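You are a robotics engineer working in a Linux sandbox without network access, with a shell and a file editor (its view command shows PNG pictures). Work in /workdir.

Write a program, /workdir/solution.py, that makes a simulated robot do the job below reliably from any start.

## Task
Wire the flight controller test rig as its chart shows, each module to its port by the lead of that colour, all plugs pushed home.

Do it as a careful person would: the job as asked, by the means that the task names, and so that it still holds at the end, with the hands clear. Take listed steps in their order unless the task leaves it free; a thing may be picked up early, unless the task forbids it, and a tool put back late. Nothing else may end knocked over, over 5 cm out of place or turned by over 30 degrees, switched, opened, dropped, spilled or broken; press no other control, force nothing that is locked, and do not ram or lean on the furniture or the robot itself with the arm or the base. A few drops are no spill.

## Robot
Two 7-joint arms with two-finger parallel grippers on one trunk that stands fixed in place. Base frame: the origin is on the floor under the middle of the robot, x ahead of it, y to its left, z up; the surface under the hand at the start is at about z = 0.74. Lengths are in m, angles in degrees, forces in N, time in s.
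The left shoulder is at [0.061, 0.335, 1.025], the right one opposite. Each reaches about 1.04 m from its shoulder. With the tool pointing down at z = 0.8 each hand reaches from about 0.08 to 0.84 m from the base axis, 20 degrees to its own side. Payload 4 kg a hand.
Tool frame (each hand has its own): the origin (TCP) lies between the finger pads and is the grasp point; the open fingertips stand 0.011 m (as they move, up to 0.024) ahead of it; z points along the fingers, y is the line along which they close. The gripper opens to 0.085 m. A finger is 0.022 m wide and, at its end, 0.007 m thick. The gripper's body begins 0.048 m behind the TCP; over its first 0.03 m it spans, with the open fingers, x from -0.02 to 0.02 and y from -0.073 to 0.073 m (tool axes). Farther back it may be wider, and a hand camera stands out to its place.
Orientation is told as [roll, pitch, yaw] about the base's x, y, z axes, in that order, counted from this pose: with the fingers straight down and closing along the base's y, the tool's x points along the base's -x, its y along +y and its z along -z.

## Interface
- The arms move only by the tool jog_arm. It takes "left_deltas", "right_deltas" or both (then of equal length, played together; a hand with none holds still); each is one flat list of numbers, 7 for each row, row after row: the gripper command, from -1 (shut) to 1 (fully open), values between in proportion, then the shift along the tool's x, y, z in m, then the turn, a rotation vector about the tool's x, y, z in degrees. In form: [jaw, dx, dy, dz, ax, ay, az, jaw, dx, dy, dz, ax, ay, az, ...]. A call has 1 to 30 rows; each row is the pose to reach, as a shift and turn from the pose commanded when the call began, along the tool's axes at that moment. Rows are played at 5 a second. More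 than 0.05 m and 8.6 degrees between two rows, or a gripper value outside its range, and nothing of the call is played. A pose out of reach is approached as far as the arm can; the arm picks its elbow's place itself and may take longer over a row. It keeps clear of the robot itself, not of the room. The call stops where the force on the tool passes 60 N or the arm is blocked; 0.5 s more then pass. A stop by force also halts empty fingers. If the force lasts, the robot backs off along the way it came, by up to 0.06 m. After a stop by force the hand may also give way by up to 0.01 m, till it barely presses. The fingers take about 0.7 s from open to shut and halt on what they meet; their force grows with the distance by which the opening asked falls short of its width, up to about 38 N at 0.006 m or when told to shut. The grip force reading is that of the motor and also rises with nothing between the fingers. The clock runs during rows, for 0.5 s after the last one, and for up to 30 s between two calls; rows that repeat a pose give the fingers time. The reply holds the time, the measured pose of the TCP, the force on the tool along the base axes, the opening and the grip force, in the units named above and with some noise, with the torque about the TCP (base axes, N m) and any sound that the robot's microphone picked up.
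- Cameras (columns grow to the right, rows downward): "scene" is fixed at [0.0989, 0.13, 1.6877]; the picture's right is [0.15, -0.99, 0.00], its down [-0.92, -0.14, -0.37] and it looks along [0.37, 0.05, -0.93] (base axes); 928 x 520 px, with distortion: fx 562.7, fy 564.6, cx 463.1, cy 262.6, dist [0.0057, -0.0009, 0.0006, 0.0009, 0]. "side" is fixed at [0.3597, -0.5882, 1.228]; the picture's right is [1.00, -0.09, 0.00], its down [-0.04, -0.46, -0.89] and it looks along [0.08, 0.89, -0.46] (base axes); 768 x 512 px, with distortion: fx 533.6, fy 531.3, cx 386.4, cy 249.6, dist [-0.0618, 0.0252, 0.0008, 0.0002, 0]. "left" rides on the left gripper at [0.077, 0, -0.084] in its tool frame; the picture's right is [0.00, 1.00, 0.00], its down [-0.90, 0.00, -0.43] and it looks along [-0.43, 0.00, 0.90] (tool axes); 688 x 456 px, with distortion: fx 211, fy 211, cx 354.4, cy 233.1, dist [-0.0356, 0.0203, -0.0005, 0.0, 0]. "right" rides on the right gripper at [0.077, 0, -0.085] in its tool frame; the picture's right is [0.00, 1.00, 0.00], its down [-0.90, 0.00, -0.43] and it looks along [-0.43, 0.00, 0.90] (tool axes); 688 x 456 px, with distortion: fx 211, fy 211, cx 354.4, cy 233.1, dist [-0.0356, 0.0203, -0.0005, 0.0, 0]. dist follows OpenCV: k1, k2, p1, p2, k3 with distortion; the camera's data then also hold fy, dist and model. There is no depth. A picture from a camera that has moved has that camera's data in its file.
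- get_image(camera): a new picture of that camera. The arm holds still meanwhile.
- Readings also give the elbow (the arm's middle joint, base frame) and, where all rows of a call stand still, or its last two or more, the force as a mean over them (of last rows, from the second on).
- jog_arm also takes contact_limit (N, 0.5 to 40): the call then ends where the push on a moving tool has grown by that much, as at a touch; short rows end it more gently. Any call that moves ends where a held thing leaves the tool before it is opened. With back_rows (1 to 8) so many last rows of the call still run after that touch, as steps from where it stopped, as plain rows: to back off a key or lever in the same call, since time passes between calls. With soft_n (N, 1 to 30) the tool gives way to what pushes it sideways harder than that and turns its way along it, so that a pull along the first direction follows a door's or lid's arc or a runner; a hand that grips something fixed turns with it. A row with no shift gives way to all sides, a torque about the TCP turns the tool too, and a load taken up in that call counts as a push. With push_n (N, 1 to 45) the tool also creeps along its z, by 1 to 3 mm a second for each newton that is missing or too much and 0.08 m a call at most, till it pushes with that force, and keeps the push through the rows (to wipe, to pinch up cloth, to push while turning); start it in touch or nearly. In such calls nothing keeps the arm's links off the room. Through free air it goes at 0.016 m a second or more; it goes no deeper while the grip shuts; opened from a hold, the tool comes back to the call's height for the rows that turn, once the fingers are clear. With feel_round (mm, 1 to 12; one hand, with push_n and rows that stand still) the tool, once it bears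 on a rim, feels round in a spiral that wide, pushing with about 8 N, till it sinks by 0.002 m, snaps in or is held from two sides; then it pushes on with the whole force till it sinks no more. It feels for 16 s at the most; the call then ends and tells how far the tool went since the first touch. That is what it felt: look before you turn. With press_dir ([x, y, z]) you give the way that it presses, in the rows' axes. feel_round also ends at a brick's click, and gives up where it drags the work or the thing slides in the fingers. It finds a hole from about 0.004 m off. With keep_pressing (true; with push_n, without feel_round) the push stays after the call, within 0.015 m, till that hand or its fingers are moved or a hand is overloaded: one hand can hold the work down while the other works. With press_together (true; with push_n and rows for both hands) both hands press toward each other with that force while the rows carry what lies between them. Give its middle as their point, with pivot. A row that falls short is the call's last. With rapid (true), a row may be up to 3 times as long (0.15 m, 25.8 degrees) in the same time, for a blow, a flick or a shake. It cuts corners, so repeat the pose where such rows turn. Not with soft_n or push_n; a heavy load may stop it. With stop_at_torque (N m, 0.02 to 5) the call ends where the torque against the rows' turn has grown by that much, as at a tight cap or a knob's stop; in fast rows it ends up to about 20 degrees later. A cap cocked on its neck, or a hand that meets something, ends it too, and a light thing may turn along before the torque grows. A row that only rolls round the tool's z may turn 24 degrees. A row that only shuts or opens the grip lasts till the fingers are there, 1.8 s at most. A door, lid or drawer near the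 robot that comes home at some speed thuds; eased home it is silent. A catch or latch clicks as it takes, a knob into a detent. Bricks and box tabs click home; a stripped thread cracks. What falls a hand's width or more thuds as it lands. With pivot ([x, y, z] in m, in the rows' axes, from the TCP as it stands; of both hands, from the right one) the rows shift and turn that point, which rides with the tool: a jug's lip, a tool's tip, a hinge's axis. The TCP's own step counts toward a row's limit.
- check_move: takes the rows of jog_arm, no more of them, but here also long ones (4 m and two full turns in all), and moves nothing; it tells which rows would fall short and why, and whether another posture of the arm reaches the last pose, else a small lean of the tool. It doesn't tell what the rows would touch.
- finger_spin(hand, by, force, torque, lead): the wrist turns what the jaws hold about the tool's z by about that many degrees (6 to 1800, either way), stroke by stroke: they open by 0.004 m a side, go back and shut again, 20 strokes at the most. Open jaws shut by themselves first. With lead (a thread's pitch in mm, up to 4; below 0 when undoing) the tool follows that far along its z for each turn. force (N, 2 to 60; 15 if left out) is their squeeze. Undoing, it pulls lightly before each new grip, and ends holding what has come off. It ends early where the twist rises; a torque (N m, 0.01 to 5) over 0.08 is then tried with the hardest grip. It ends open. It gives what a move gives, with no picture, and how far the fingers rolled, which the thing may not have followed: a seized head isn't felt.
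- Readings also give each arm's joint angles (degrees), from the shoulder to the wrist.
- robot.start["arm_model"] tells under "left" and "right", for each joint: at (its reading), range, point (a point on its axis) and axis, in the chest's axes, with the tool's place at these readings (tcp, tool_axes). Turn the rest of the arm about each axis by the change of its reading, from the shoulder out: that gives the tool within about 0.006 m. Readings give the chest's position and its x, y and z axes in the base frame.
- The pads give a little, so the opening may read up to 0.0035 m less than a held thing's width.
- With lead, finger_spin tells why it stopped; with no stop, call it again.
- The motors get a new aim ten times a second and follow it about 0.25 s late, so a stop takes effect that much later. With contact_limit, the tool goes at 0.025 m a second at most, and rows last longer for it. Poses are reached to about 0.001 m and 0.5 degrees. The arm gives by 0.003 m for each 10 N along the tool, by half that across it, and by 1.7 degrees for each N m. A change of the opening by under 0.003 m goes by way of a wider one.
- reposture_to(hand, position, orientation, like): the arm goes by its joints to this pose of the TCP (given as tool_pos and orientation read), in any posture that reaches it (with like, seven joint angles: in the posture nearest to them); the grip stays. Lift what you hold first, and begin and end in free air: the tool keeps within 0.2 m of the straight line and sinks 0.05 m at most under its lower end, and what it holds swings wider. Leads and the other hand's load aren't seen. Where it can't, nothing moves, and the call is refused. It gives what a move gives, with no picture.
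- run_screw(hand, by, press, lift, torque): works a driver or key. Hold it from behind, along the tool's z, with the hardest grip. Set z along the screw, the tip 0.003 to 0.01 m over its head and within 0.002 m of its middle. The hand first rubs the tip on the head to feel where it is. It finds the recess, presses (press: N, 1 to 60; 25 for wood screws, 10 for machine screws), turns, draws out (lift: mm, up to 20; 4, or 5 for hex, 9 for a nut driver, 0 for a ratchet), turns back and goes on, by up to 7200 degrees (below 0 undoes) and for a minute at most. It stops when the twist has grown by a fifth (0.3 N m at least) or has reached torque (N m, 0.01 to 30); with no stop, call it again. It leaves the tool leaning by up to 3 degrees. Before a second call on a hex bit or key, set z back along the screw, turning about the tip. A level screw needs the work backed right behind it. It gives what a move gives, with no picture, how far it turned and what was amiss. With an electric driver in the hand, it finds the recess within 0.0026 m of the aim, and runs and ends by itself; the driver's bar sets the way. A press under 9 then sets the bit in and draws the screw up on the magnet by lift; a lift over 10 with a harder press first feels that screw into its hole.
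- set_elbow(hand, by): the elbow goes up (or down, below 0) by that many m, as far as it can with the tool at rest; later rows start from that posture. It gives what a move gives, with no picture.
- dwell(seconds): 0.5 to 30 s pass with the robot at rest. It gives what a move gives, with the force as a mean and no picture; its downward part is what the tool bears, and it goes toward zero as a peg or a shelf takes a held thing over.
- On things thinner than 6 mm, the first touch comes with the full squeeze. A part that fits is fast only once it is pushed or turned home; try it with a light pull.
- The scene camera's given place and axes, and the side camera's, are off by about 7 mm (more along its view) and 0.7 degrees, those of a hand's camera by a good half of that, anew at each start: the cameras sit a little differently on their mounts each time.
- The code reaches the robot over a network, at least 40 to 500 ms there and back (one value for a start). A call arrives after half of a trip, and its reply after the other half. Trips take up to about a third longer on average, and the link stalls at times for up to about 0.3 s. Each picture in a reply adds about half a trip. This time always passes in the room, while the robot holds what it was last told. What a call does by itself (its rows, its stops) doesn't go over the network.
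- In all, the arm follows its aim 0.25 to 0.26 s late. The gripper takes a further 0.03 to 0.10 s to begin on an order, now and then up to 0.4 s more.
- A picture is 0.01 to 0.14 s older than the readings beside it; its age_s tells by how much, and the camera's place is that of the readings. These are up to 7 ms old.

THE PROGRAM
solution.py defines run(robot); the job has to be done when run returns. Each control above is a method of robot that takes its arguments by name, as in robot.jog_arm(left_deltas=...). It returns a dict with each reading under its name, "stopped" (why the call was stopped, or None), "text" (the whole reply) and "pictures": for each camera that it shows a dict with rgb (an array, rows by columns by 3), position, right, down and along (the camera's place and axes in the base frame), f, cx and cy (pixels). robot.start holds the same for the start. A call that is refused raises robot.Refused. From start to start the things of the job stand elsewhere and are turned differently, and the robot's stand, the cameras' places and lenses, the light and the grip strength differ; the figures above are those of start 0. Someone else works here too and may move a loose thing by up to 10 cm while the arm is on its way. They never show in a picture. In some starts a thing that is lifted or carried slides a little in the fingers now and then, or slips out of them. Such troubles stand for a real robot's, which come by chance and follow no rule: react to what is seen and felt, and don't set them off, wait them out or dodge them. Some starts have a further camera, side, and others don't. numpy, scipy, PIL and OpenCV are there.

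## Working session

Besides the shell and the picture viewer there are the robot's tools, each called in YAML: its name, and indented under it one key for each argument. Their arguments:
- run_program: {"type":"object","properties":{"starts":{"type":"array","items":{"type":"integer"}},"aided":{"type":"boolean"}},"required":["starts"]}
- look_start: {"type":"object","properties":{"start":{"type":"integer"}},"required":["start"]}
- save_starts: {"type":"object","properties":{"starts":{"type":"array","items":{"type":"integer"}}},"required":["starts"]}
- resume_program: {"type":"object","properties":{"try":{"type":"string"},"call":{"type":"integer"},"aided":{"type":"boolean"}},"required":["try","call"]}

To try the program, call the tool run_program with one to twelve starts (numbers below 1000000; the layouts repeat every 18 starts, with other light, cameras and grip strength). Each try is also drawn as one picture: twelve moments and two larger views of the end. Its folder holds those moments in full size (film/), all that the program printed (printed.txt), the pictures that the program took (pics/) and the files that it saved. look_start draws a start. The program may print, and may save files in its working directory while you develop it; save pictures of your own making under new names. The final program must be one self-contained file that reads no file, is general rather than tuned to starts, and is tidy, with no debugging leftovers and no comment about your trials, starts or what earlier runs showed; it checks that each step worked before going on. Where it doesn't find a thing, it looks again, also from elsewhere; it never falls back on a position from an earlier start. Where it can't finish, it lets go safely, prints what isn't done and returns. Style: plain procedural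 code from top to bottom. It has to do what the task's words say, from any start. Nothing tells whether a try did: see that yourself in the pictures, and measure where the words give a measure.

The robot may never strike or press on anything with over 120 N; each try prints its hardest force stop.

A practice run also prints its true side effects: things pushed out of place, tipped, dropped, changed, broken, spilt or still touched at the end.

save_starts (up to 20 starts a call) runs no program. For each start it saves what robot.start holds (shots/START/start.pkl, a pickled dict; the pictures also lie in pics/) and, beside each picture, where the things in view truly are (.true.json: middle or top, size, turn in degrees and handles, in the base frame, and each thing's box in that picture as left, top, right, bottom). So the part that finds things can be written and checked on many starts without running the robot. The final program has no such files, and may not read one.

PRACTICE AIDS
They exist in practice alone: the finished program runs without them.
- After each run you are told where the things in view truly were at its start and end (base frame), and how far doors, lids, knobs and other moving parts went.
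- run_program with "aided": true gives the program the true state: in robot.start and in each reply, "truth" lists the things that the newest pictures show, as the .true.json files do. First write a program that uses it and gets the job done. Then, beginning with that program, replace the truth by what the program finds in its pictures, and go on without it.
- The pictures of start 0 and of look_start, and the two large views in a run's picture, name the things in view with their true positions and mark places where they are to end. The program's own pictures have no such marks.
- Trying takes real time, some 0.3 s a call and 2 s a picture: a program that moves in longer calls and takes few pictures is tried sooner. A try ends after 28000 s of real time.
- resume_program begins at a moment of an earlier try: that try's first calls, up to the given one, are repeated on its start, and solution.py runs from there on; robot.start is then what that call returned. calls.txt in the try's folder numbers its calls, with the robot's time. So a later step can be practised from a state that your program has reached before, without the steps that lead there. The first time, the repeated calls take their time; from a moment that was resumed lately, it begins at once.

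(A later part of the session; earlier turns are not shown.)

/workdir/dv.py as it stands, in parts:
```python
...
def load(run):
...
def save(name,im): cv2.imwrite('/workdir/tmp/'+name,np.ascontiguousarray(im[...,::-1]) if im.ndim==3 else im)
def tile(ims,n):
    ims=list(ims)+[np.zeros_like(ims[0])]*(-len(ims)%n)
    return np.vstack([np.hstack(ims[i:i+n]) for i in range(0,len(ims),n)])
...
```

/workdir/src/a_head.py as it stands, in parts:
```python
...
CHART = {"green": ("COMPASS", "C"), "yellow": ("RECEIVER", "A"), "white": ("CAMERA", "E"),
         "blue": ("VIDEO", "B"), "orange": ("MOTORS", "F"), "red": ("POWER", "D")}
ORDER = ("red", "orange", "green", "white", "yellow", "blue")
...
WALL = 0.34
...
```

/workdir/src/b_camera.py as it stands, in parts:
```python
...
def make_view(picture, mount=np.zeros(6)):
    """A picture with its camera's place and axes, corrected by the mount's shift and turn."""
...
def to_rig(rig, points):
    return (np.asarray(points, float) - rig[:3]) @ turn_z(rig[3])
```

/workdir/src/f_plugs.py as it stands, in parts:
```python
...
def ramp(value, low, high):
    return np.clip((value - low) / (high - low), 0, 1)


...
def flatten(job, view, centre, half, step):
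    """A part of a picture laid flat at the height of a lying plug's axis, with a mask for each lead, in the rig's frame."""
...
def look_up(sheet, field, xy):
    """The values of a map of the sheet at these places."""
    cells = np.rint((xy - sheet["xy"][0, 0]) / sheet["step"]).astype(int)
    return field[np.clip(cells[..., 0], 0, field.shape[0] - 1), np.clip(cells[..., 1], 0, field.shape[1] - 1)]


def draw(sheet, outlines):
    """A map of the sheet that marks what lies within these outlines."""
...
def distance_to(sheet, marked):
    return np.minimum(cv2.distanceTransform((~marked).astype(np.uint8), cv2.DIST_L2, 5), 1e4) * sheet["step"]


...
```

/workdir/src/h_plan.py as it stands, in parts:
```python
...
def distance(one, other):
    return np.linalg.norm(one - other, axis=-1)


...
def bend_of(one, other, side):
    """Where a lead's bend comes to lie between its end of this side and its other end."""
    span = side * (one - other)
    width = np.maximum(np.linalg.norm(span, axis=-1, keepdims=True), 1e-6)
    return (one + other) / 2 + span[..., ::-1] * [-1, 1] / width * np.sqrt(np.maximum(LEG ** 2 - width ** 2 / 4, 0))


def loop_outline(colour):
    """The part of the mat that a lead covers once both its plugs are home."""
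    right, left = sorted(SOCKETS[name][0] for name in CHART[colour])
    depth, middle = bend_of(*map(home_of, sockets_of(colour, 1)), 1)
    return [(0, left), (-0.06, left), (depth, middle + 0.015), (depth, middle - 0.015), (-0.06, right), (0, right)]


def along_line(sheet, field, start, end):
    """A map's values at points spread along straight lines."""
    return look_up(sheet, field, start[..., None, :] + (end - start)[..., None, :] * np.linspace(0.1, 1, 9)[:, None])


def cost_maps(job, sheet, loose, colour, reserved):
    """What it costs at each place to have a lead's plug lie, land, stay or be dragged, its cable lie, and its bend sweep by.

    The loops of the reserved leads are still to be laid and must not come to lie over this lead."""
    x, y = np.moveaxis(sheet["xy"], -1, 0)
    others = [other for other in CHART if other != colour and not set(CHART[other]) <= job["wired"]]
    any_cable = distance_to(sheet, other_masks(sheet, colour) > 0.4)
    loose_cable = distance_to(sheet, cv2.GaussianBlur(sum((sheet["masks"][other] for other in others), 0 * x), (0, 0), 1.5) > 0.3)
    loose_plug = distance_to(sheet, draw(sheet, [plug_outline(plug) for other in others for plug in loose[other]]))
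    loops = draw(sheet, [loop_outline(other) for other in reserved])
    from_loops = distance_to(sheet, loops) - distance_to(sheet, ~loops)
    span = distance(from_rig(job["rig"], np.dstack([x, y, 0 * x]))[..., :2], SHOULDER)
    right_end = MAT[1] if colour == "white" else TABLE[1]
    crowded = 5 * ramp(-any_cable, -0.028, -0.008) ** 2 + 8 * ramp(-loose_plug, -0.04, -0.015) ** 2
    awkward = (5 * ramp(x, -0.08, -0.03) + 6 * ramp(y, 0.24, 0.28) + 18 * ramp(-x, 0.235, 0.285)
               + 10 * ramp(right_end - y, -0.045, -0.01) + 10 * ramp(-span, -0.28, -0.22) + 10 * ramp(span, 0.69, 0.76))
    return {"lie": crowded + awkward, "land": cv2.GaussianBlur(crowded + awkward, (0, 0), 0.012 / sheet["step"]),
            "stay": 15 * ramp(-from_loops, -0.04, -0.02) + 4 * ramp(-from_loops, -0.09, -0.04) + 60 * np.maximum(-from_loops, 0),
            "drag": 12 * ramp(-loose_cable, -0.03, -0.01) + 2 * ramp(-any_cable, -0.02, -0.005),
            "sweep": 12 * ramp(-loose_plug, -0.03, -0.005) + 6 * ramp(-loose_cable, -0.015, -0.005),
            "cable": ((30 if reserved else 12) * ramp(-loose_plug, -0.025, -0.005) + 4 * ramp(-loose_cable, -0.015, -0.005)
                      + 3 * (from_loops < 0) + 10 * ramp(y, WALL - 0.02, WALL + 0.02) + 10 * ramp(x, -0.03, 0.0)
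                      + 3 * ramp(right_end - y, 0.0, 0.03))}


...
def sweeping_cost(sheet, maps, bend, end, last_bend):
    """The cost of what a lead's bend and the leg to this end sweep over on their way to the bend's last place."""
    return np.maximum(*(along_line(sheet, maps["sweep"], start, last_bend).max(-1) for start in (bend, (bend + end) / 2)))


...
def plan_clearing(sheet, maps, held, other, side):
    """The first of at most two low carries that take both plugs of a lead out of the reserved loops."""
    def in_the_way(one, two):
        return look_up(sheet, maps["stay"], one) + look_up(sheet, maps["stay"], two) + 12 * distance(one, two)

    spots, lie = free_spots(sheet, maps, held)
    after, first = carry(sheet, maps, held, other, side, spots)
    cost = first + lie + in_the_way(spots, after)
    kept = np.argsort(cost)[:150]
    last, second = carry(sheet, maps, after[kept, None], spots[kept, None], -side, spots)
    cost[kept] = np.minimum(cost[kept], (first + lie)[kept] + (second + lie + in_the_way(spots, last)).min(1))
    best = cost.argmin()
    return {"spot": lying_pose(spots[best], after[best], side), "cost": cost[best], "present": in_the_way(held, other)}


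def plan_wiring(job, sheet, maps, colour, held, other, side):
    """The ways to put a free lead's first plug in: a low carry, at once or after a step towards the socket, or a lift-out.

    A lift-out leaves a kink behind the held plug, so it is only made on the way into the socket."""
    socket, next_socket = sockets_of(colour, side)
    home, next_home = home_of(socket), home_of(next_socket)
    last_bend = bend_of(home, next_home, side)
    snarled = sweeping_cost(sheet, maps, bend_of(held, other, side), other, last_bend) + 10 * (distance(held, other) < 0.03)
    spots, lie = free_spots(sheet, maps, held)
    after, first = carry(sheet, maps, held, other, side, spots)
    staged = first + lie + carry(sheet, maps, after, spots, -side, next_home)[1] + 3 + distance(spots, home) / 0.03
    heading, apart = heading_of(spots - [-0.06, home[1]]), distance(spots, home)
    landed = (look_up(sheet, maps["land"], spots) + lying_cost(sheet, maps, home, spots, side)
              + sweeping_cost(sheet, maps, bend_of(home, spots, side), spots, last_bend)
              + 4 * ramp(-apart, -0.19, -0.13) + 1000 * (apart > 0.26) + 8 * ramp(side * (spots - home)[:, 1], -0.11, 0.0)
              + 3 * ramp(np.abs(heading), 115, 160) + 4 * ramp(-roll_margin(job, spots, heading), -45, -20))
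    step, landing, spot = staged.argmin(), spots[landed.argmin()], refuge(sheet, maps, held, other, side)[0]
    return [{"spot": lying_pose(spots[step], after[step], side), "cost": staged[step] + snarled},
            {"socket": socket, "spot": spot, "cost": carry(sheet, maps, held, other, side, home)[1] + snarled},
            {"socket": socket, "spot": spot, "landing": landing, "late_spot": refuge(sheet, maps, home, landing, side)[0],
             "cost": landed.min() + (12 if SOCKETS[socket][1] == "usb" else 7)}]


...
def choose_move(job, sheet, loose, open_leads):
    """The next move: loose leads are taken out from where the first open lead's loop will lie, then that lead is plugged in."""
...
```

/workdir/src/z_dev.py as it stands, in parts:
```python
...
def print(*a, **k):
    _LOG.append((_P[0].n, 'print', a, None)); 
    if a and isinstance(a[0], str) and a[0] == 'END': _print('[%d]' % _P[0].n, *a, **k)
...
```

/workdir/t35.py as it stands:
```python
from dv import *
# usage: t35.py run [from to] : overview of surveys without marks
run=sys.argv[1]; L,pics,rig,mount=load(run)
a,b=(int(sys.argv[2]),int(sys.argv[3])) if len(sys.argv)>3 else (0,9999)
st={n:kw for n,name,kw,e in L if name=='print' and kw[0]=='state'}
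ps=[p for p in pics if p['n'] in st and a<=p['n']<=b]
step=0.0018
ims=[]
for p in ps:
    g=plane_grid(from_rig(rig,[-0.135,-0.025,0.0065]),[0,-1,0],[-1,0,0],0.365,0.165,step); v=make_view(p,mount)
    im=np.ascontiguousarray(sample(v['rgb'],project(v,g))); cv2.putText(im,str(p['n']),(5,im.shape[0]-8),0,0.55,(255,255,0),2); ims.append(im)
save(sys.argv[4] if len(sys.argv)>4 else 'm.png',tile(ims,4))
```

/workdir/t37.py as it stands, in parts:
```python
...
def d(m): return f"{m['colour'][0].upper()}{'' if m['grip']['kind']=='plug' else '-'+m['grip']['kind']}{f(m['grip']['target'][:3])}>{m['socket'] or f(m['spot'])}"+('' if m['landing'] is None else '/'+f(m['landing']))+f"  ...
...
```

View /workdir/tmp/m.png

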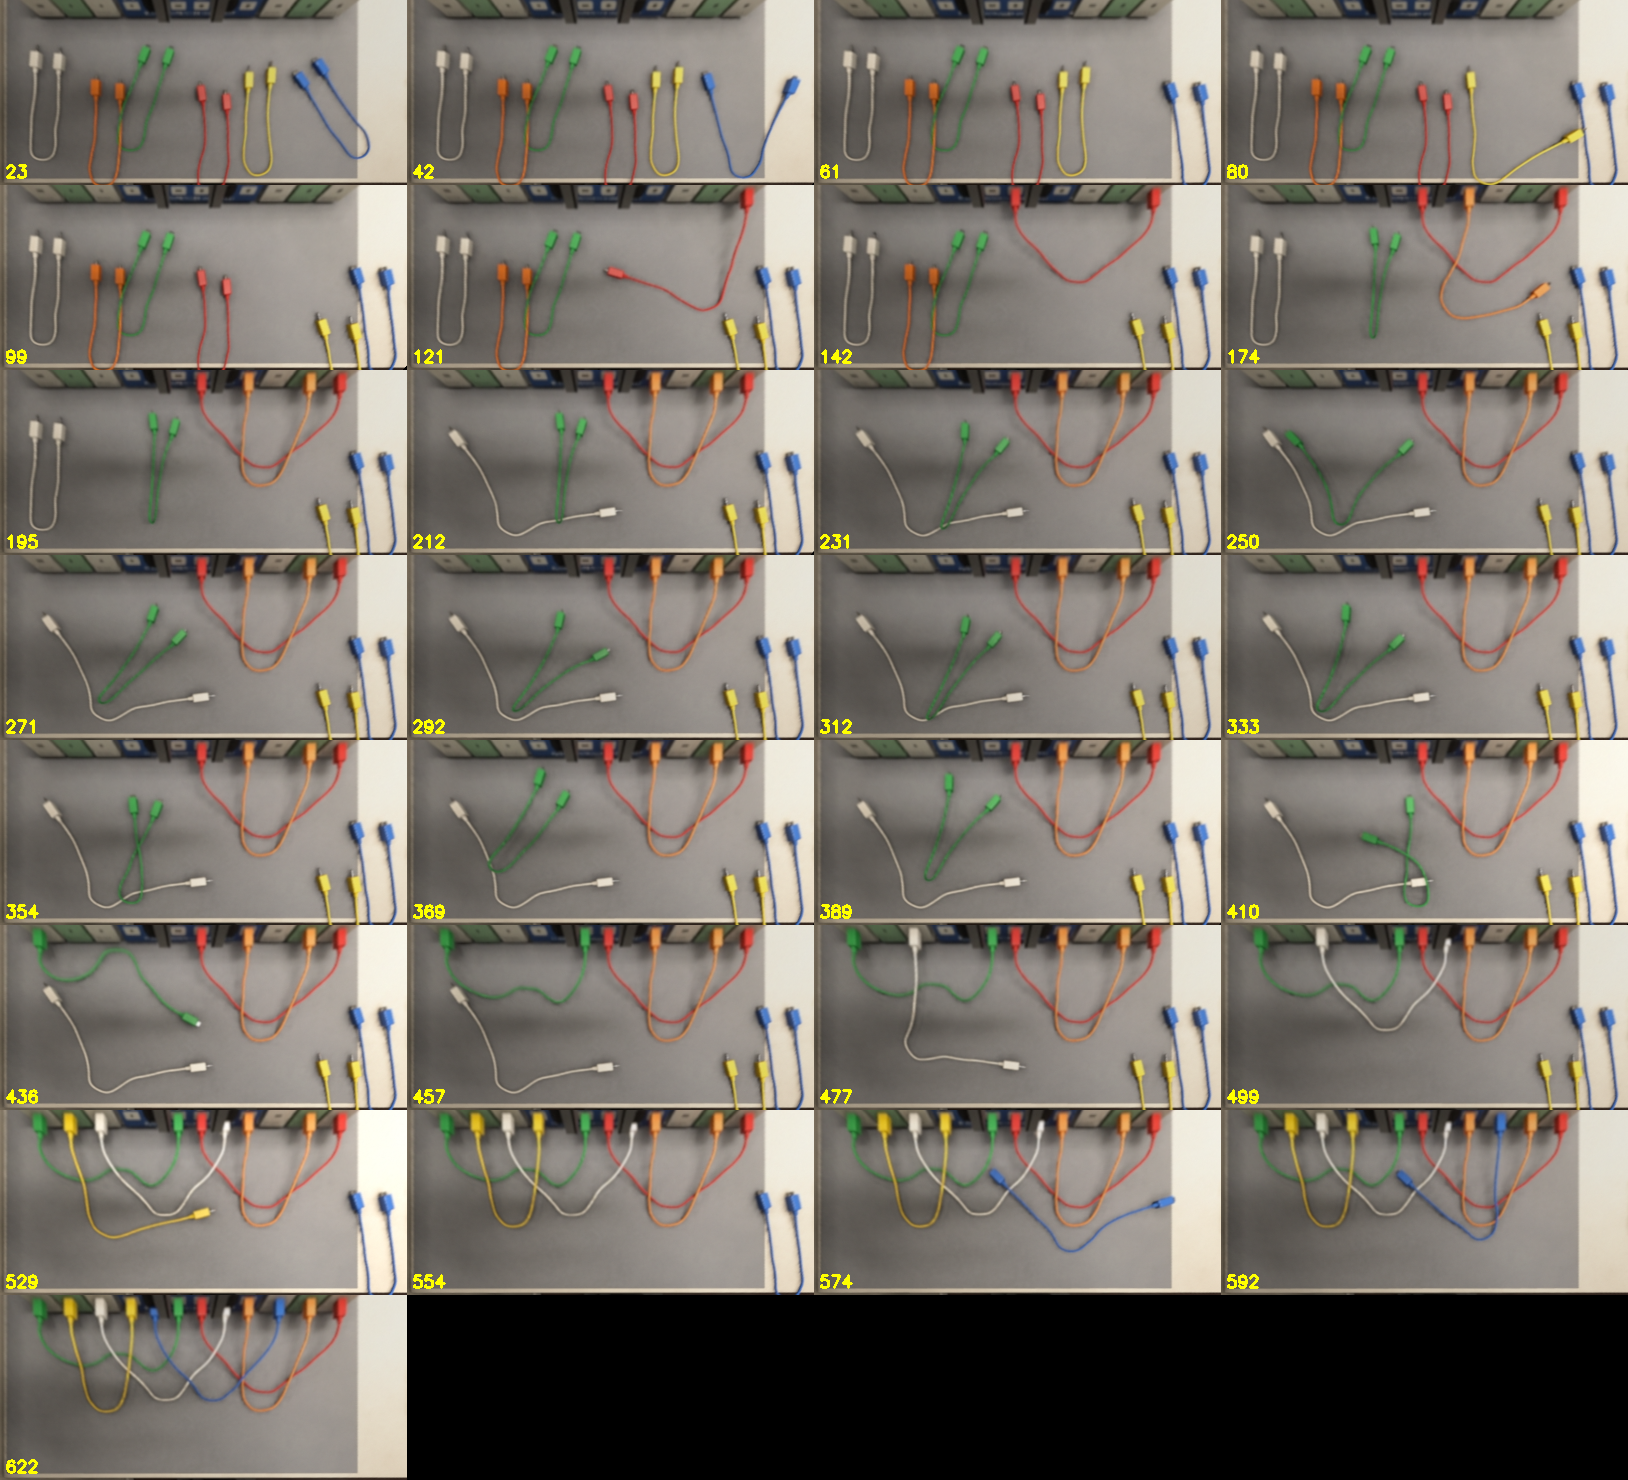

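```bash
cd /workdir && cat dv.py | head -40; cat lg.py; cat t37.py; cat > t40.py <<'E'
from dv import *
import glob,os
rows=[]
for r in sys.argv[1:]:
    L,pics,rig,mount=load(r)
    P=[(n,kw) for n,name,kw,e in L if name=='print']
    rr=[]
    for i,(n,kw) in enumerate(P):
        if kw[0]=='T wiped':
            w=P[i+1][1][1]
            rr.append((kw[1][2],kw[2][2],kw[3]*1000,kw[4],w*1000))
    rr=np.array(rr)
    print(r,'dz',np.percentile(rr[:,0],[0,25,50,75,100]).round(1),'Fz',np.percentile(rr[:,1],[0,50,100]).round(1),'wlight',np.percentile(rr[:,2],[0,50,100]).round(1),'gf',np.percentile(rr[:,3],[0,50,100]).round(1),'w',np.percentile(rr[:,4],[0,50,100]).round(1))
E
python3 t40.py $(ls runs | grep ^017)
```

```text
import pickle,glob,time,sys,os
def _load():
    files=sorted(f for f in glob.glob('/workdir/src/[a-w]_*.py'))
    return ''.join(open(f).read() for f in files)
exec(_load())
np.set_printoptions(precision=4,suppress=True,linewidth=200)
def load(run):
    L=pickle.load(open(f'/workdir/runs/{run}/log.pkl','rb'))
    pics=[];rig=mount=None;last=None
    for n,name,kw,e in L:
        if name=='print':
            if kw and isinstance(kw[0],str) and kw[0]=='rig': rig,mount=kw[1],kw[3]
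        elif e.get('pictures'):
            for c,p in e['pictures'].items():
                p=dict(p); p['rgb']=cv2.imdecode(p['rgb'],1); p['n']=n; p['truth']=e.get('truth'); p['last']=last; p['cam']=c; pics.append(p)
        elif 'left_tool_pos' in e: last=e
    return L,pics,rig,mount
def ortho(view,rig,step=0.001,z=0.0065):
    g=plane_grid(from_rig(rig,[-0.15,0,z]),-turn_z(rig[3])[:,1],-turn_z(rig[3])[:,0],0.38,0.2,step)
    return sample(view['rgb'],project(view,g))
def save(name,im): cv2.imwrite('/workdir/tmp/'+name,np.ascontiguousarray(im[...,::-1]) if im.ndim==3 else im)
def tile(ims,n):
    ims=list(ims)+[np.zeros_like(ims[0])]*(-len(ims)%n)
    return np.vstack([np.hstack(ims[i:i+n]) for i in range(0,len(ims),n)])
SET=['008_start0','007_start1','008_start2','007_start3']+[f'008_start{i}' for i in range(4,10)]
from dv import *
def f(p): return '(%d,%d,%d)'%(round(-p[0]*1000),round(p[1]*1000),round(p[2])) if len(p)>2 else '(%d,%d)'%(round(-p[0]*1000),round(p[1]*1000))
def lines(run):
    L=pickle.load(open(f'/workdir/runs/{run}/log.pkl','rb')); out=['']; m=None
    for n,name,a,e in L:
        if name!='print':
            if 'refused' in e: out[-1]+=f' REFUSED{n} '+e['refused'][:80]; continue
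            h=[l for l in e.get('text','').splitlines() if l.startswith('heard') and l!='heard: snap']
            if h: out[-1]+=f' !!{n}:{h[0][7:]}'
            if e.get('stopped') and 'changed' not in e['stopped'] and 'feel_round' not in a: out[-1]+=f" !!{n}:{e['stopped'][15:70]}"
            if any('out of reach' in k for k in e): out[-1]+=f" !!{n}:REACH{e['left_joint angles']}"
            continue
        k=a[0]
        if k=='state':
            if m and m['landing'] is not None and a[3][m['colour']]:
                p=min(a[3][m['colour']],key=lambda p:np.linalg.norm(p[:2]-m['landing'])); d=p[:2]-m['landing']
                out[-1]+=f' land{d[0]*-1000:+.0f},{d[1]*1000:+.0f},h{p[2]:.0f}'
            miss=[c[0]+str(sum(p[3]<0.3 for p in a[3][c])) for c in CHART if sum(p[3]<0.3 for p in a[3][c])!=len(set(CHART[c])-a[1])]
            out.append(f'{n} '+('MISS '+','.join(miss)+' ' if miss else '')); m=None
        elif k=='move':
            m=a[1]; out[-1]+=('none' if m is None else f"{m['colour'][0].upper()}{'' if m['grip']['kind']=='plug' else '-'+m['grip']['kind']}{f(m['grip']['target'][:3])}>{m['socket'] or f(m['spot'])}"+('' if m['landing'] is None else '/'+f(m['landing']))+(f" c{m['cost']:.0f}" if m['cost']>9 else ''))
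        elif k=='hover':
            g=a[2]; out[-1]+=(f" m{a[1][3]:.2f}" if a[1][3]>0.08 else '')+(' nogrip' if not g else '' if can_plug_in(g) and g['cost']<1.5 else f" g[{g['turn']},{g['along']*1000:.0f},{g['tilt']},{g['lean']},{g['cost']:.1f}]")
        elif k=='width': out[-1]+=f" w{a[1]*1000:.1f}" if not 0.01365<a[1]<0.0146 else ''
        elif k=='push': out[-1]+=(f" gap{a[3]*1000:.1f}" if abs(a[3])>0.002 else '')+('' if a[4] else ' NOSNAP')
        elif k=='laying': out[-1]+=f' L{a[1]}'+(f'/{a[2]}' if abs(a[1]-a[2])>3 else '')
        elif k=='home': out[-1]+='' if 0<a[2]<0.03 else f' home:{a[1]}={a[2]}'
        elif k=='T wiped': out[-1]+='' if -2.6<a[1][2]<2 else f' wipe{a[1][2]}'
        elif k!='rig': out[-1]+=' '+' '.join(str(x) for x in a)[:130]
    return [l for l in out if l]
if __name__=='__main__':
  for r in sys.argv[1:]:
    print('##',r); print('\n'.join(lines(r)))
from dv import *
from lg import f
def d(m): return f"{m['colour'][0].upper()}{'' if m['grip']['kind']=='plug' else '-'+m['grip']['kind']}{f(m['grip']['target'][:3])}>{m['socket'] or f(m['spot'])}"+('' if m['landing'] is None else '/'+f(m['landing']))+f" c{m['cost']:.0f}"
if __name__=='__main__':
  for run in sys.argv[1:]:
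    L,pics,rig,mount=load(run)
    st={n:kw for n,name,kw,e in L if name=='print' and kw[0]=='state'}
    print(run)
    for p in [p for p in pics if p['n'] in st]:
        job={'rig':rig,'mount':mount,'wired':set(st[p['n']][1]),'failed':[],'moved':[]}; v=make_view(p,mount)
        op=[c for c in ORDER if not set(CHART[c])<=job['wired']]
        if not op or job['wired']&set(CHART[op[0]]): continue
        sheet=flatten(job,v,(-0.16,-0.03),(0.16,0.38),0.001); loose={c:find_plugs(sheet,c,len(set(nm)-job['wired'])) for c,nm in CHART.items()}
        t=time.time(); m=choose_move(job,sheet,loose,op); t=time.time()-t
        if not m: print(' ',p['n'],'none'); continue
        print(' ',p['n'],d(m),round(t,1), '' if m['colour']!=op[0] else [round(x['cost']) for x in plan_moves(job,sheet,loose,op[0],[])])
017_start37 dz [-2.   1.4  2.   2.4  3.1] Fz [ 0.4  9.  11.1] wlight [12.7 14.  14.3] gf [3.2 7.5 9.4] w [12.7 14.  14.3]
017_start38 dz [-1.5  1.   1.6  2.7  3.5] Fz [ 1.   6.8 11. ] wlight [13.  14.  14.4] gf [0.3 5.3 9.1] w [13.  14.  14.4]
017_start39 dz [-1.8  1.   1.8  2.7  3.5] Fz [0.9 8.8 9.7] wlight [12.7 14.  14.7] gf [0.8 6.5 8. ] w [12.7 14.  14.7]
017_start41 dz [-2.  -0.3  0.1  0.3  0.9] Fz [1.5 3.9 6.9] wlight [12.7 14.  14.9] gf [1.8 4.4 5.5] w [12.7 14.  14.9]
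017_start44 dz [-0.1  0.4  1.2  1.7  4.6] Fz [ 3.6  5.3 15.6] wlight [13.7 14.  14.4] gf [3.8 5.  5.6] w [13.7 14.  14.4]
017_start46 dz [-3.  -1.3 -0.4  0.2  1.5] Fz [0.5 3.7 5.2] wlight [12.7 13.9 14.3] gf [1.  3.2 3.7] w [12.7 13.9 14.3]
017_start48 dz [-1.1  0.2  0.8  1.3  2. ] Fz [2.2 5.2 5.9] wlight [12.9 13.9 14.2] gf [1.5 4.4 5. ] w [12.9 13.9 14.2]
017_start49 dz [-1.   0.   1.1  1.6  3.4] Fz [4.9 6.9 9.2] wlight [13.7 14.  14.4] gf [4.6 5.3 6.2] w [13.7 14.  14.4]
017_start50 dz [0.5 1.  1.3 1.8 2.6] Fz [ 4.9  8.  10.8] wlight [13.7 14.  14.3] gf [5.6 6.6 7.6] w [13.7 14.  14.3]
017_start51 dz [1.  1.9 2.1 2.5 3.9] Fz [5.3 7.  9.7] wlight [13.8 14.1 14.3] gf [5.9 6.4 8.9] w [13.8 14.1 14.3]
017_start52 dz [-1.4  0.4  1.1  1.4  3.2] Fz [2.6 6.3 9.8] wlight [13.7 13.9 14.3] gf [4.3 4.7 8.3] w [13.7 13.9 14.3]
017_start53 dz [-0.5  0.1  0.8  1.6  2.7] Fz [3.7 7.4 8.8] wlight [13.8 14.  14.4] gf [4.3 6.8 8.3] w [13.8 14.  14.4]
```

```bash
cd /workdir && python3 lg.py 017_start44 | sed -n 8,20p; python3 - <<'E'
from dv import *
L,pics,rig,mount=load('017_start44')
for n,name,kw,e in L:
    if 244<=n<=262 and name!='print' and 'left_tool_pos' in e and not e.get('pictures'):
        print(n,name,(to_rig(rig,e['left_tool_pos'])*1000).round(1),e['left_orientation'],e['left_ft_force'],e['left_grip_width'],e['left_grasp_force'],e['stopped'])
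print([p['n'] for p in pics if 235<p['n']<275])
ims=[p['rgb'] for p in pics if 235<p['n']<275][:4]
save('m.png',tile(ims,2))
E
```

```text
136 O(86,125,4)>MOTORS/(135,-20) L-67/-52 land+9,+20,h74
164 O(144,0,74)>F
184 G(55,20,40)>C wipe2.0
202 G(101,97,43)>COMPASS
221 W(105,250,0)>E/(95,130) L-79/-16 land+55,-30,h67
247 W(150,100,67)>CAMERA wipe4.6 !!258:thud !!258:11 (left hand): the held thing left the tool; the comma carry stopped in row 11 (left hand): the held thing left the tool; the commanded pose is now the measured one [41.0, 40.3, 50.9, 1
264 W(95,131,52)>CAMERA
284 Y(193,-250,-32)>RECEIVER/(95,20) L79/64 land+45,-20,h-67
313 Y(140,0,-67)>A
334 B(155,-281,37)>(85,30,37) c10
353 B(132,-271,-69)>VIDEO wipe2.3
371 B(92,25,56)>B
401  END 12 18
244 jog_arm [-19.3 -57.1  60. ] [0.2, -6.1, 0.1] [-2.6, -0.6, 1.3] 0.014 27.1 stopped in row 13 (left hand): the force on the tool changed by as much as was asked; the commanded pose now lies on the row's line, as far along as the tool got
245 jog_arm [-18.5 -57.   60. ] [-0.3, -7.0, 0.1] [-0.3, -0.2, -0.5] 0.0239 0.0 None
246 jog_arm [-135.4   -0.6  244.6] [0.4, 0.1, 0.0] [-0.5, 0.3, -0.3] 0.0239 0.1 None
248 jog_arm [-152.3   94.3  124.2] [0.0, -6.8, 66.9] [-0.3, -0.5, 0.6] 0.0239 0.1 None
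249 reposture_to [-152.1   94.9  124.6] [0.0, -6.8, 66.9] [-0.1, 0.9, -0.3] 0.0239 0.0 None
250 jog_arm [-153.1   94.4   83.2] [0.0, -6.7, 66.9] [0.4, -0.1, -0.5] 0.0239 0.0 None
252 jog_arm [-154.3   91.1   64.6] [0.2, -7.3, 67.9] [0.4, 1.2, 0.0] 0.0239 0.0 None
253 jog_arm [-155.7   92.8   33.3] [-0.4, -6.9, 67.4] [0.6, 0.0, -0.1] 0.0239 0.1 None
254 jog_arm [-154.9   91.9   33.9] [0.2, -7.3, 67.4] [0.1, -0.5, 0.4] 0.0239 0.0 None
255 jog_arm [-155.    92.    34.3] [0.2, -7.2, 67.4] [-1.1, 0.4, 1.0] 0.0144 5.7 None
256 jog_arm [-154.    92.    33.9] [0.0, -6.8, 67.7] [-2.2, -0.2, 15.6] 0.0144 5.6 None
257 jog_arm [-153.7   92.    33.9] [-0.2, -6.8, 67.8] [-1.0, 0.2, 14.8] 0.0144 27.2 None
258 jog_arm [-104.7  123.9  117.3] [0.2, -7.0, 27.5] [0.2, 0.6, -0.1] 0.0002 22.0 stopped in row 11 (left hand): the held thing left the tool; the commanded pose is now the measured one
259 jog_arm [-105.   123.1  117.1] [0.2, -7.0, 27.8] [-0.1, -0.1, 0.8] 0.0239 0.1 None
260 jog_arm [-109.4  121.   140.7] [0.2, -7.0, 27.8] [-0.5, -0.1, -0.2] 0.0239 0.0 None
261 jog_arm [-108.9  121.4  141. ] [0.2, -7.0, 27.8] [-0.8, 0.1, 0.1] 0.0359 0.1 None
262 jog_arm [-133.1    2.7  246. ] [0.1, 0.0, -0.2] [0.5, 1.0, 0.1] 0.0239 0.0 None
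[247, 251, 264, 268]
```

View /workdir/tmp/m.png

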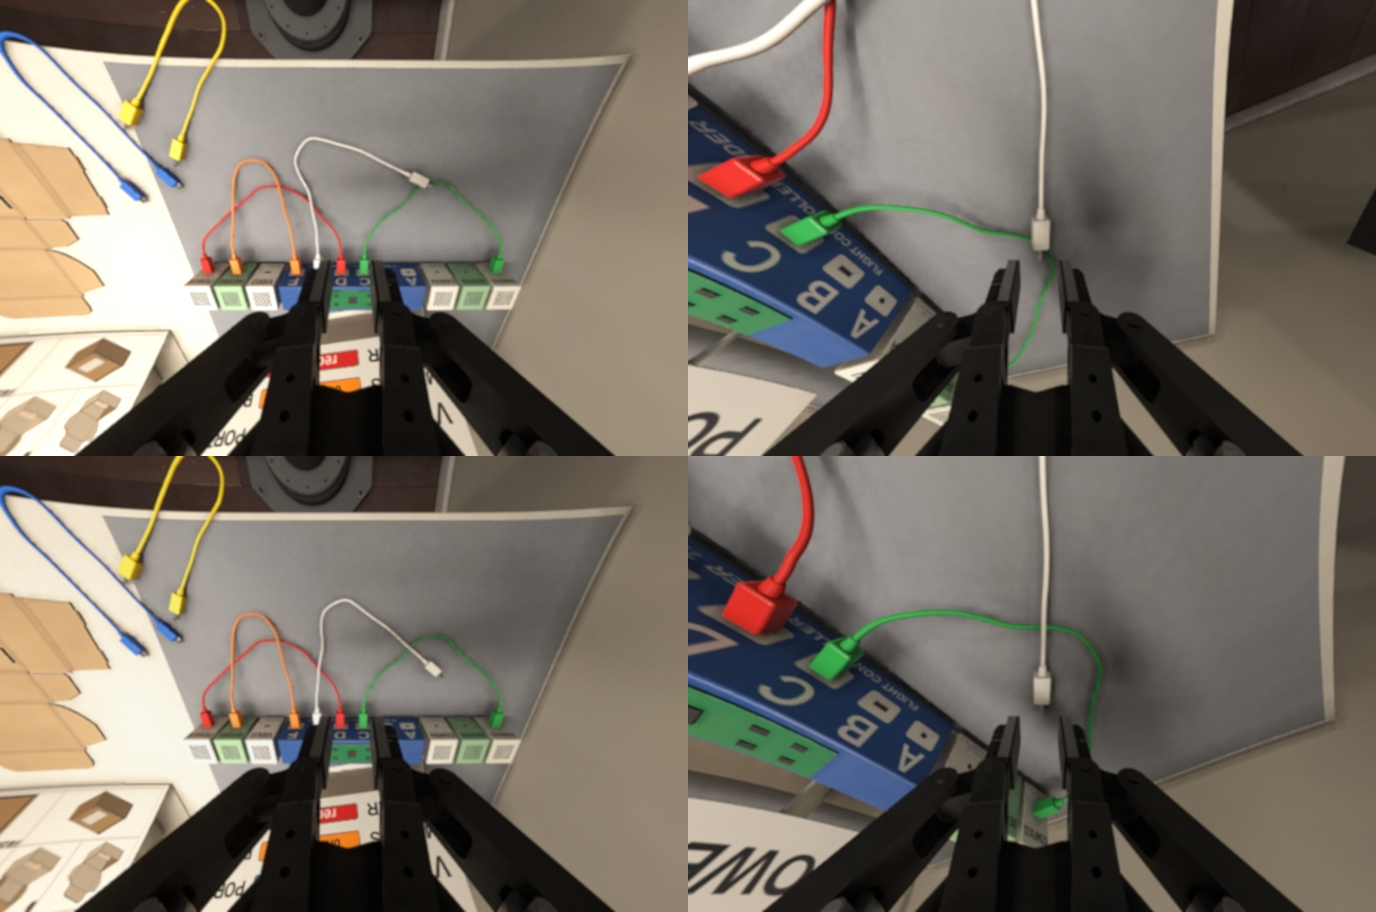

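```bash
cd /workdir && python3 - <<'E'
import re
def sub(path,a,b):
    s=open(path).read(); assert s.count(a)==1,(path,a,s.count(a)); open(path,'w').write(s.replace(a,b))
# planner
sub('src/h_plan.py','''def cost_maps(job, sheet, loose, colour, reserved):''','''def cables_of(sheet, colours):
    """A map of where these leads lie."""
    return cv2.GaussianBlur(sum((sheet["masks"][colour] for colour in colours), np.zeros(sheet["known"].shape)), (0, 0), 1.5) > 0.3


def leads_under(job, sheet, colour):
    """The free leads that lie within the loop of a lead that has just been plugged in."""
    loop = distance_to(sheet, ~draw(sheet, [loop_outline(colour)])) > 0.005
    print("T under", colour, {other[0]: int((cables_of(sheet, [other]) & loop).sum()) for other in CHART if not job["wired"] & set(CHART[other])})  # dev
    return [other for other in CHART if not job["wired"] & set(CHART[other]) and (cables_of(sheet, [other]) & loop).sum() > 100]


def cost_maps(job, sheet, loose, colour, reserved):''')
sub('src/h_plan.py','''    loose_cable = distance_to(sheet, cv2.GaussianBlur(sum((sheet["masks"][other] for other in others), 0 * x), (0, 0), 1.5) > 0.3)
''','''    loose_cable, earlier_cable = (distance_to(sheet, cables_of(sheet, colours)) for colours in (others, reserved))
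''')
sub('src/h_plan.py','''                      + 3 * (from_loops < 0) + 10 * ramp(y, WALL - 0.02, WALL + 0.02) + 10 * ramp(x, -0.03, 0.0)
                      + 3 * ramp(right_end - y, 0.0, 0.03))}''','''                      + 20 * ramp(-earlier_cable, -0.02, -0.005) + 3 * (from_loops < 0)
                      + 10 * ramp(y, WALL - 0.02, WALL + 0.02) + 10 * ramp(x, -0.03, 0.0) + 3 * ramp(right_end - y, 0.0, 0.03))}''')
sub('src/h_plan.py','''    snarled = sweeping_cost(sheet, maps, bend_of(held, other, side), other, last_bend) + 10 * (distance(held, other) < 0.03)
''','''    snarled = (sweeping_cost(sheet, maps, bend_of(held, other, side), other, last_bend) + 10 * (distance(held, other) < 0.03)
               + job["snags"][colour])
''')
E
cat > t41.py <<'E'
from dv import *
from t37 import d
for run in sys.argv[1:]:
    L,pics,rig,mount=load(run)
    st={n:kw for n,name,kw,e in L if name=='print' and kw[0]=='state'}
    mv={n:kw[1] for n,name,kw,e in L if name=='print' and kw[0]=='move'}
    out=[];last=None;snags=dict.fromkeys(CHART,0)
    for p in [p for p in pics if p['n'] in st and p['n'] in mv]:
        job={'rig':rig,'mount':mount,'wired':set(st[p['n']][1]),'failed':[],'moved':[],'snags':snags}; v=make_view(p,mount)
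        op=[c for c in ORDER if not set(CHART[c])<=job['wired']]
        old=mv[p['n']]
        if op and old and not job['wired']&set(CHART[op[0]]):
            sheet=flatten(job,v,(-0.16,-0.03),(0.16,0.38),0.001); loose=st[p['n']][3]
            if last and set(CHART[last])<=job['wired']:
                loop = distance_to(sheet, ~draw(sheet, [loop_outline(last)])) > 0.005
                u={o[0]:int((cables_of(sheet,[o])&loop).sum()) for o in CHART if not job['wired']&set(CHART[o])}
                u={k:x for k,x in u.items() if x}
                if u: out.append(f"{p['n']} under {last}: {u}")
            m=choose_move(job,sheet,loose,op)
            if d(m).split(' c')[0]!=d(old).split(' c')[0]: out.append(f"{p['n']} {d(old)} => {d(m)}")
        if old: last=old['colour']
    print(run,' | '.join(out))
E
ls runs | grep -E '^01[67]' | xargs -P 6 -n 3 python3 t41.py; nproc
```

```text
016_start0 
016_start6 
016_start7 
017_start48 136 under red: {'w': 78}
017_start49 23 B(55,-295,-9)>(85,-350,-34) c5 => B(55,-295,-9)>(75,-350,-28) c5 | 192 W(53,202,3)>(205,-110,-68) c8 => W(53,202,3)>(175,80,-62) c13 | 211 W(104,179,45)>(165,-60,-32) c3 => W(104,179,45)>(175,-60,-24) c3
017_start50 23 Y(61,-159,-6)>(235,-240,-84) c11 => Y(61,-159,-6)>(215,-290,-74) c12 | 149 W(105,210,15)>(125,-40,-46) c11 => W(105,210,15)>(175,180,-51) c12
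017_start37 
017_start38 23 Y(152,-161,-10)>(195,-280,-38) c10 => B(53,-189,-5)>(75,-350,-33) c11
017_start39 
017_start51 22 B(44,-285,-4)>(145,-350,-63) c6 => B(44,-285,-4)>(115,-340,-52) c6 | 137 under red: {'w': 39}
017_start52 
017_start53 137 under red: {'w': 4} | 212 W(50,237,20)>(235,-20,-74) c6 => W(50,237,20)>(225,-20,-73) c6 | 259 G-cable(115,93,-65)>(75,-150,-17) c28 => G(114,26,-98)>C/(95,220) c24 | 325 under green: {'w': 22}
017_start41 23 Y(63,-137,-15)>(235,0,75) c8 => Y(72,-175,-15)>(175,-350,-60) c9 | 124 under red: {'y': 1816, 'o': 327} | 130 Y(120,-81,78)>(85,-330,-1) c14 => Y(172,-147,7)>(235,0,72) c10 | 138 O(133,49,-8)>MOTORS/(175,0) c32 => Y(172,-147,8)>(235,0,71) c10 | 185 under orange: {'y': 1841} | 185 W(75,264,24)>(235,-40,-67) c6 => W(75,264,24)>(225,-40,-66) c6
017_start44 284 Y(193,-250,-32)>RECEIVER/(95,20) c8 => Y(237,-295,-42)>A/(145,230) c8
017_start46 195 W(80,235,-5)>(225,-20,-71) c7 => W(80,235,-5)>(235,-80,-68) c5 | 231 G(81,69,-4)>COMPASS c10 => G(107,3,-42)>C c7 | 312 G(97,68,-14)>COMPASS c24 => G(123,16,-43)>C c7 | 354 G-cable(130,97,5)>(75,110,-16) c27 => G(95,59,-23)>C c7 | 389 G(47,97,-4)>COMPASS c4 => G(84,18,-45)>C c1
2
```

```bash
cd /workdir && python3 t35.py 017_start49 190 290 a.png && python3 t35.py 017_start50 145 230 b.png && python3 t35.py 017_start37 170 300 c.png && python3 - <<'E'
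import cv2,numpy as np
ims=[cv2.imread(f'/workdir/tmp/{n}.png') for n in 'abc']
cv2.imwrite('/workdir/tmp/m.png',np.vstack(ims))
E
python3 lg.py 017_start49 017_start50 017_start37 | grep -E '^##| [WG][-(]'
```

```text
## 017_start49
192 W(53,202,3)>(205,-110,-68)
211 W(104,179,45)>(165,-60,-32)
228 G(91,56,4)>COMPASS
247 G(80,30,-58)>C
267 W(164,-58,-36)>CAMERA
286 W(193,-82,-96)>E
## 017_start50
149 W(105,210,15)>(125,-40,-46) c11 g[0,-4,7,0,3.0]
167 G(136,42,39)>COMPASS/(75,0) c15 L86/71 land+7,+72,h-80
191 W(112,122,42)>(125,-50,29)
210 G(140,-18,-106)>C g[0,-7,7,0,2.0]
227 W(117,-49,8)>CAMERA
243 W(116,-106,-71)>E m0.08 g[0,-4,7,0,2.9] gap4.0 NOSNAP gap4.9 NOSNAP
279 W(116,69,-65)>E
## 017_start37
191 G(91,58,-6)>COMPASS c21 g[0,-7,7,0,2.1]
210 MISS w0 G(92,29,-61)>C
229 MISS w0 W-cable(234,110,14)>(85,170,-50) c21 w2.8
246 W(56,130,-71)>CAMERA/(105,-20) c9 !!255:5 (left hand): the held thing left the tool; the comman w13.4 L75/60 land+26,+13,h-80
273 W(131,-7,-80)>E w12.7 gap4.1 NOSNAP
```

View /workdir/tmp/m.png

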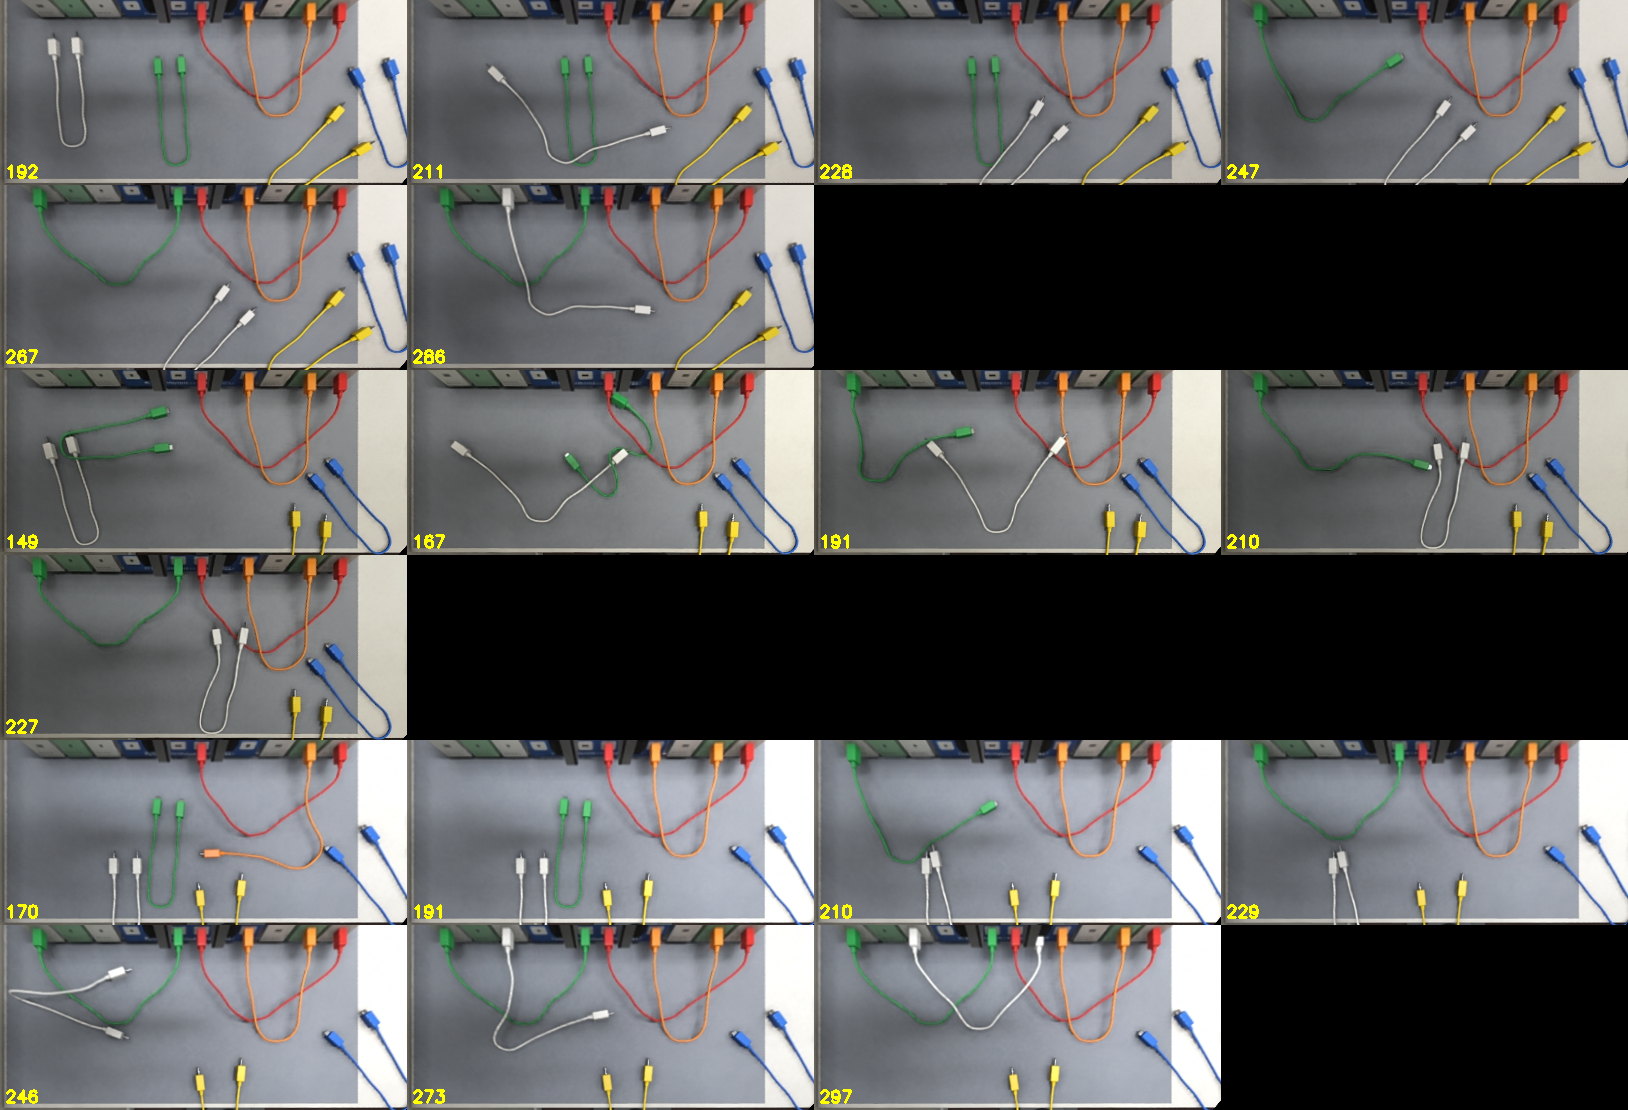

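```bash
cd /workdir && python3 - <<'E'
def sub(path,a,b):
    s=open(path).read(); assert s.count(a)==1,(path,a,s.count(a)); open(path,'w').write(s.replace(a,b))
sub('src/h_plan.py','''                      + 20 * ramp(-earlier_cable, -0.02, -0.005) + 3 * (from_loops < 0)
                      + 10 * ramp(y, WALL - 0.02, WALL + 0.02) + 10 * ramp(x, -0.03, 0.0) + 3 * ramp(right_end - y, 0.0, 0.03))}''',
'''                      + 3 * (from_loops < 0) + 10 * ramp(y, WALL - 0.02, WALL + 0.02) + 10 * ramp(x, -0.03, 0.0)
                      + 3 * ramp(right_end - y, 0.0, 0.03)),
            "cover": 15 * ramp(-earlier_cable, -0.02, -0.005)}''')
sub('src/h_plan.py','''    """What it costs at each place to have a lead's plug lie, land, stay or be dragged, its cable lie, and its bend sweep by.

    The loops of the reserved leads are still to be laid and must not come to lie over this lead."""''',
'''    """What it costs at each place to have a lead's plug lie, land, stay or be dragged, its bend sweep by and its cable lie.

    The reserved leads go in before this one: it should neither cover them nor lie where their loops will come."""''')
sub('src/h_plan.py','''    def in_the_way(one, two):
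        return look_up(sheet, maps["stay"], one) + look_up(sheet, maps["stay"], two) + 12 * distance(one, two)
''','''    def in_the_way(one, two, side):
        bend = bend_of(one, two, side)
        return 12 * distance(one, two) + sum(look_up(sheet, maps["stay"], end) + along_line(sheet, maps["cover"], end, bend).mean(-1)
                                             for end in (one, two))
''')
sub('src/h_plan.py','in_the_way(spots, after)','in_the_way(spots, after, side)')
sub('src/h_plan.py','in_the_way(spots, last))','in_the_way(spots, last, -side))')
sub('src/h_plan.py','in_the_way(held, other)}','in_the_way(held, other, side)}')
sub('src/h_plan.py','& loop).sum() > 100]','& loop).sum() > 150]')
E
time (ls runs | grep -E '^017' | xargs -P 2 -n 6 python3 t41.py)
```

```text
017_start48 136 under red: {'w': 78}
017_start49 192 W(53,202,3)>(205,-110,-68) c8 => W(53,202,3)>(225,-110,-70) c8 | 211 W(104,179,45)>(165,-60,-32) c3 => W(104,179,45)>(175,-60,-24) c3
017_start50 
017_start51 137 under red: {'w': 39}
017_start52 
017_start53 137 under red: {'w': 4} | 259 G-cable(115,93,-65)>(75,-150,-17) c28 => G(114,26,-98)>C/(95,220) c24 | 325 under green: {'w': 22}
017_start37 
017_start38 
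017_start39 
017_start41 124 under red: {'y': 1816, 'o': 327} | 130 Y(120,-81,78)>(85,-330,-1) c14 => Y(172,-147,7)>(235,0,72) c10 | 138 O(133,49,-8)>MOTORS/(175,0) c32 => Y(172,-147,8)>(235,0,71) c10 | 185 under orange: {'y': 1841} | 185 W(75,264,24)>(235,-40,-67) c6 => W(75,264,24)>(225,-40,-66) c6
017_start44 284 Y(193,-250,-32)>RECEIVER/(95,20) c8 => Y(237,-295,-42)>A/(145,230) c8
017_start46 195 W(80,235,-5)>(225,-20,-71) c7 => W(80,235,-5)>(235,-80,-68) c5 | 231 G(81,69,-4)>COMPASS c10 => G(107,3,-42)>C c7 | 312 G(97,68,-14)>COMPASS c24 => G(123,16,-43)>C c7 | 354 G-cable(130,97,5)>(75,110,-16) c27 => G(95,59,-23)>C c7 | 389 G(47,97,-4)>COMPASS c4 => G(84,18,-45)>C c1
real	1m43.980s
user	3m4.141s
sys	0m5.239s
```

```bash
cd /workdir && python3 t35.py 017_start41 0 230 && python3 lg.py 017_start41 | head -8
```

```text
## 017_start41
23 Y(63,-137,-15)>(235,0,75)
41 Y(83,-195,-18)>(235,-50,-6)
57 MISS y1 R(102,-33,16)>D/(85,-230) L83/68 land-36,+41,h-62
83 MISS y1 Y(115,-188,-68)>(235,0,41)
103 MISS y1 R(87,-142,-53)>POWER w12.8
124 MISS y1 Y(172,-147,8)>(235,0,33) c15 m0.33 g[0,13,7,0,11.3]
130 Y(120,-81,78)>(85,-330,-1) c14 m0.60 g[0,13,7,0,3.0]
```

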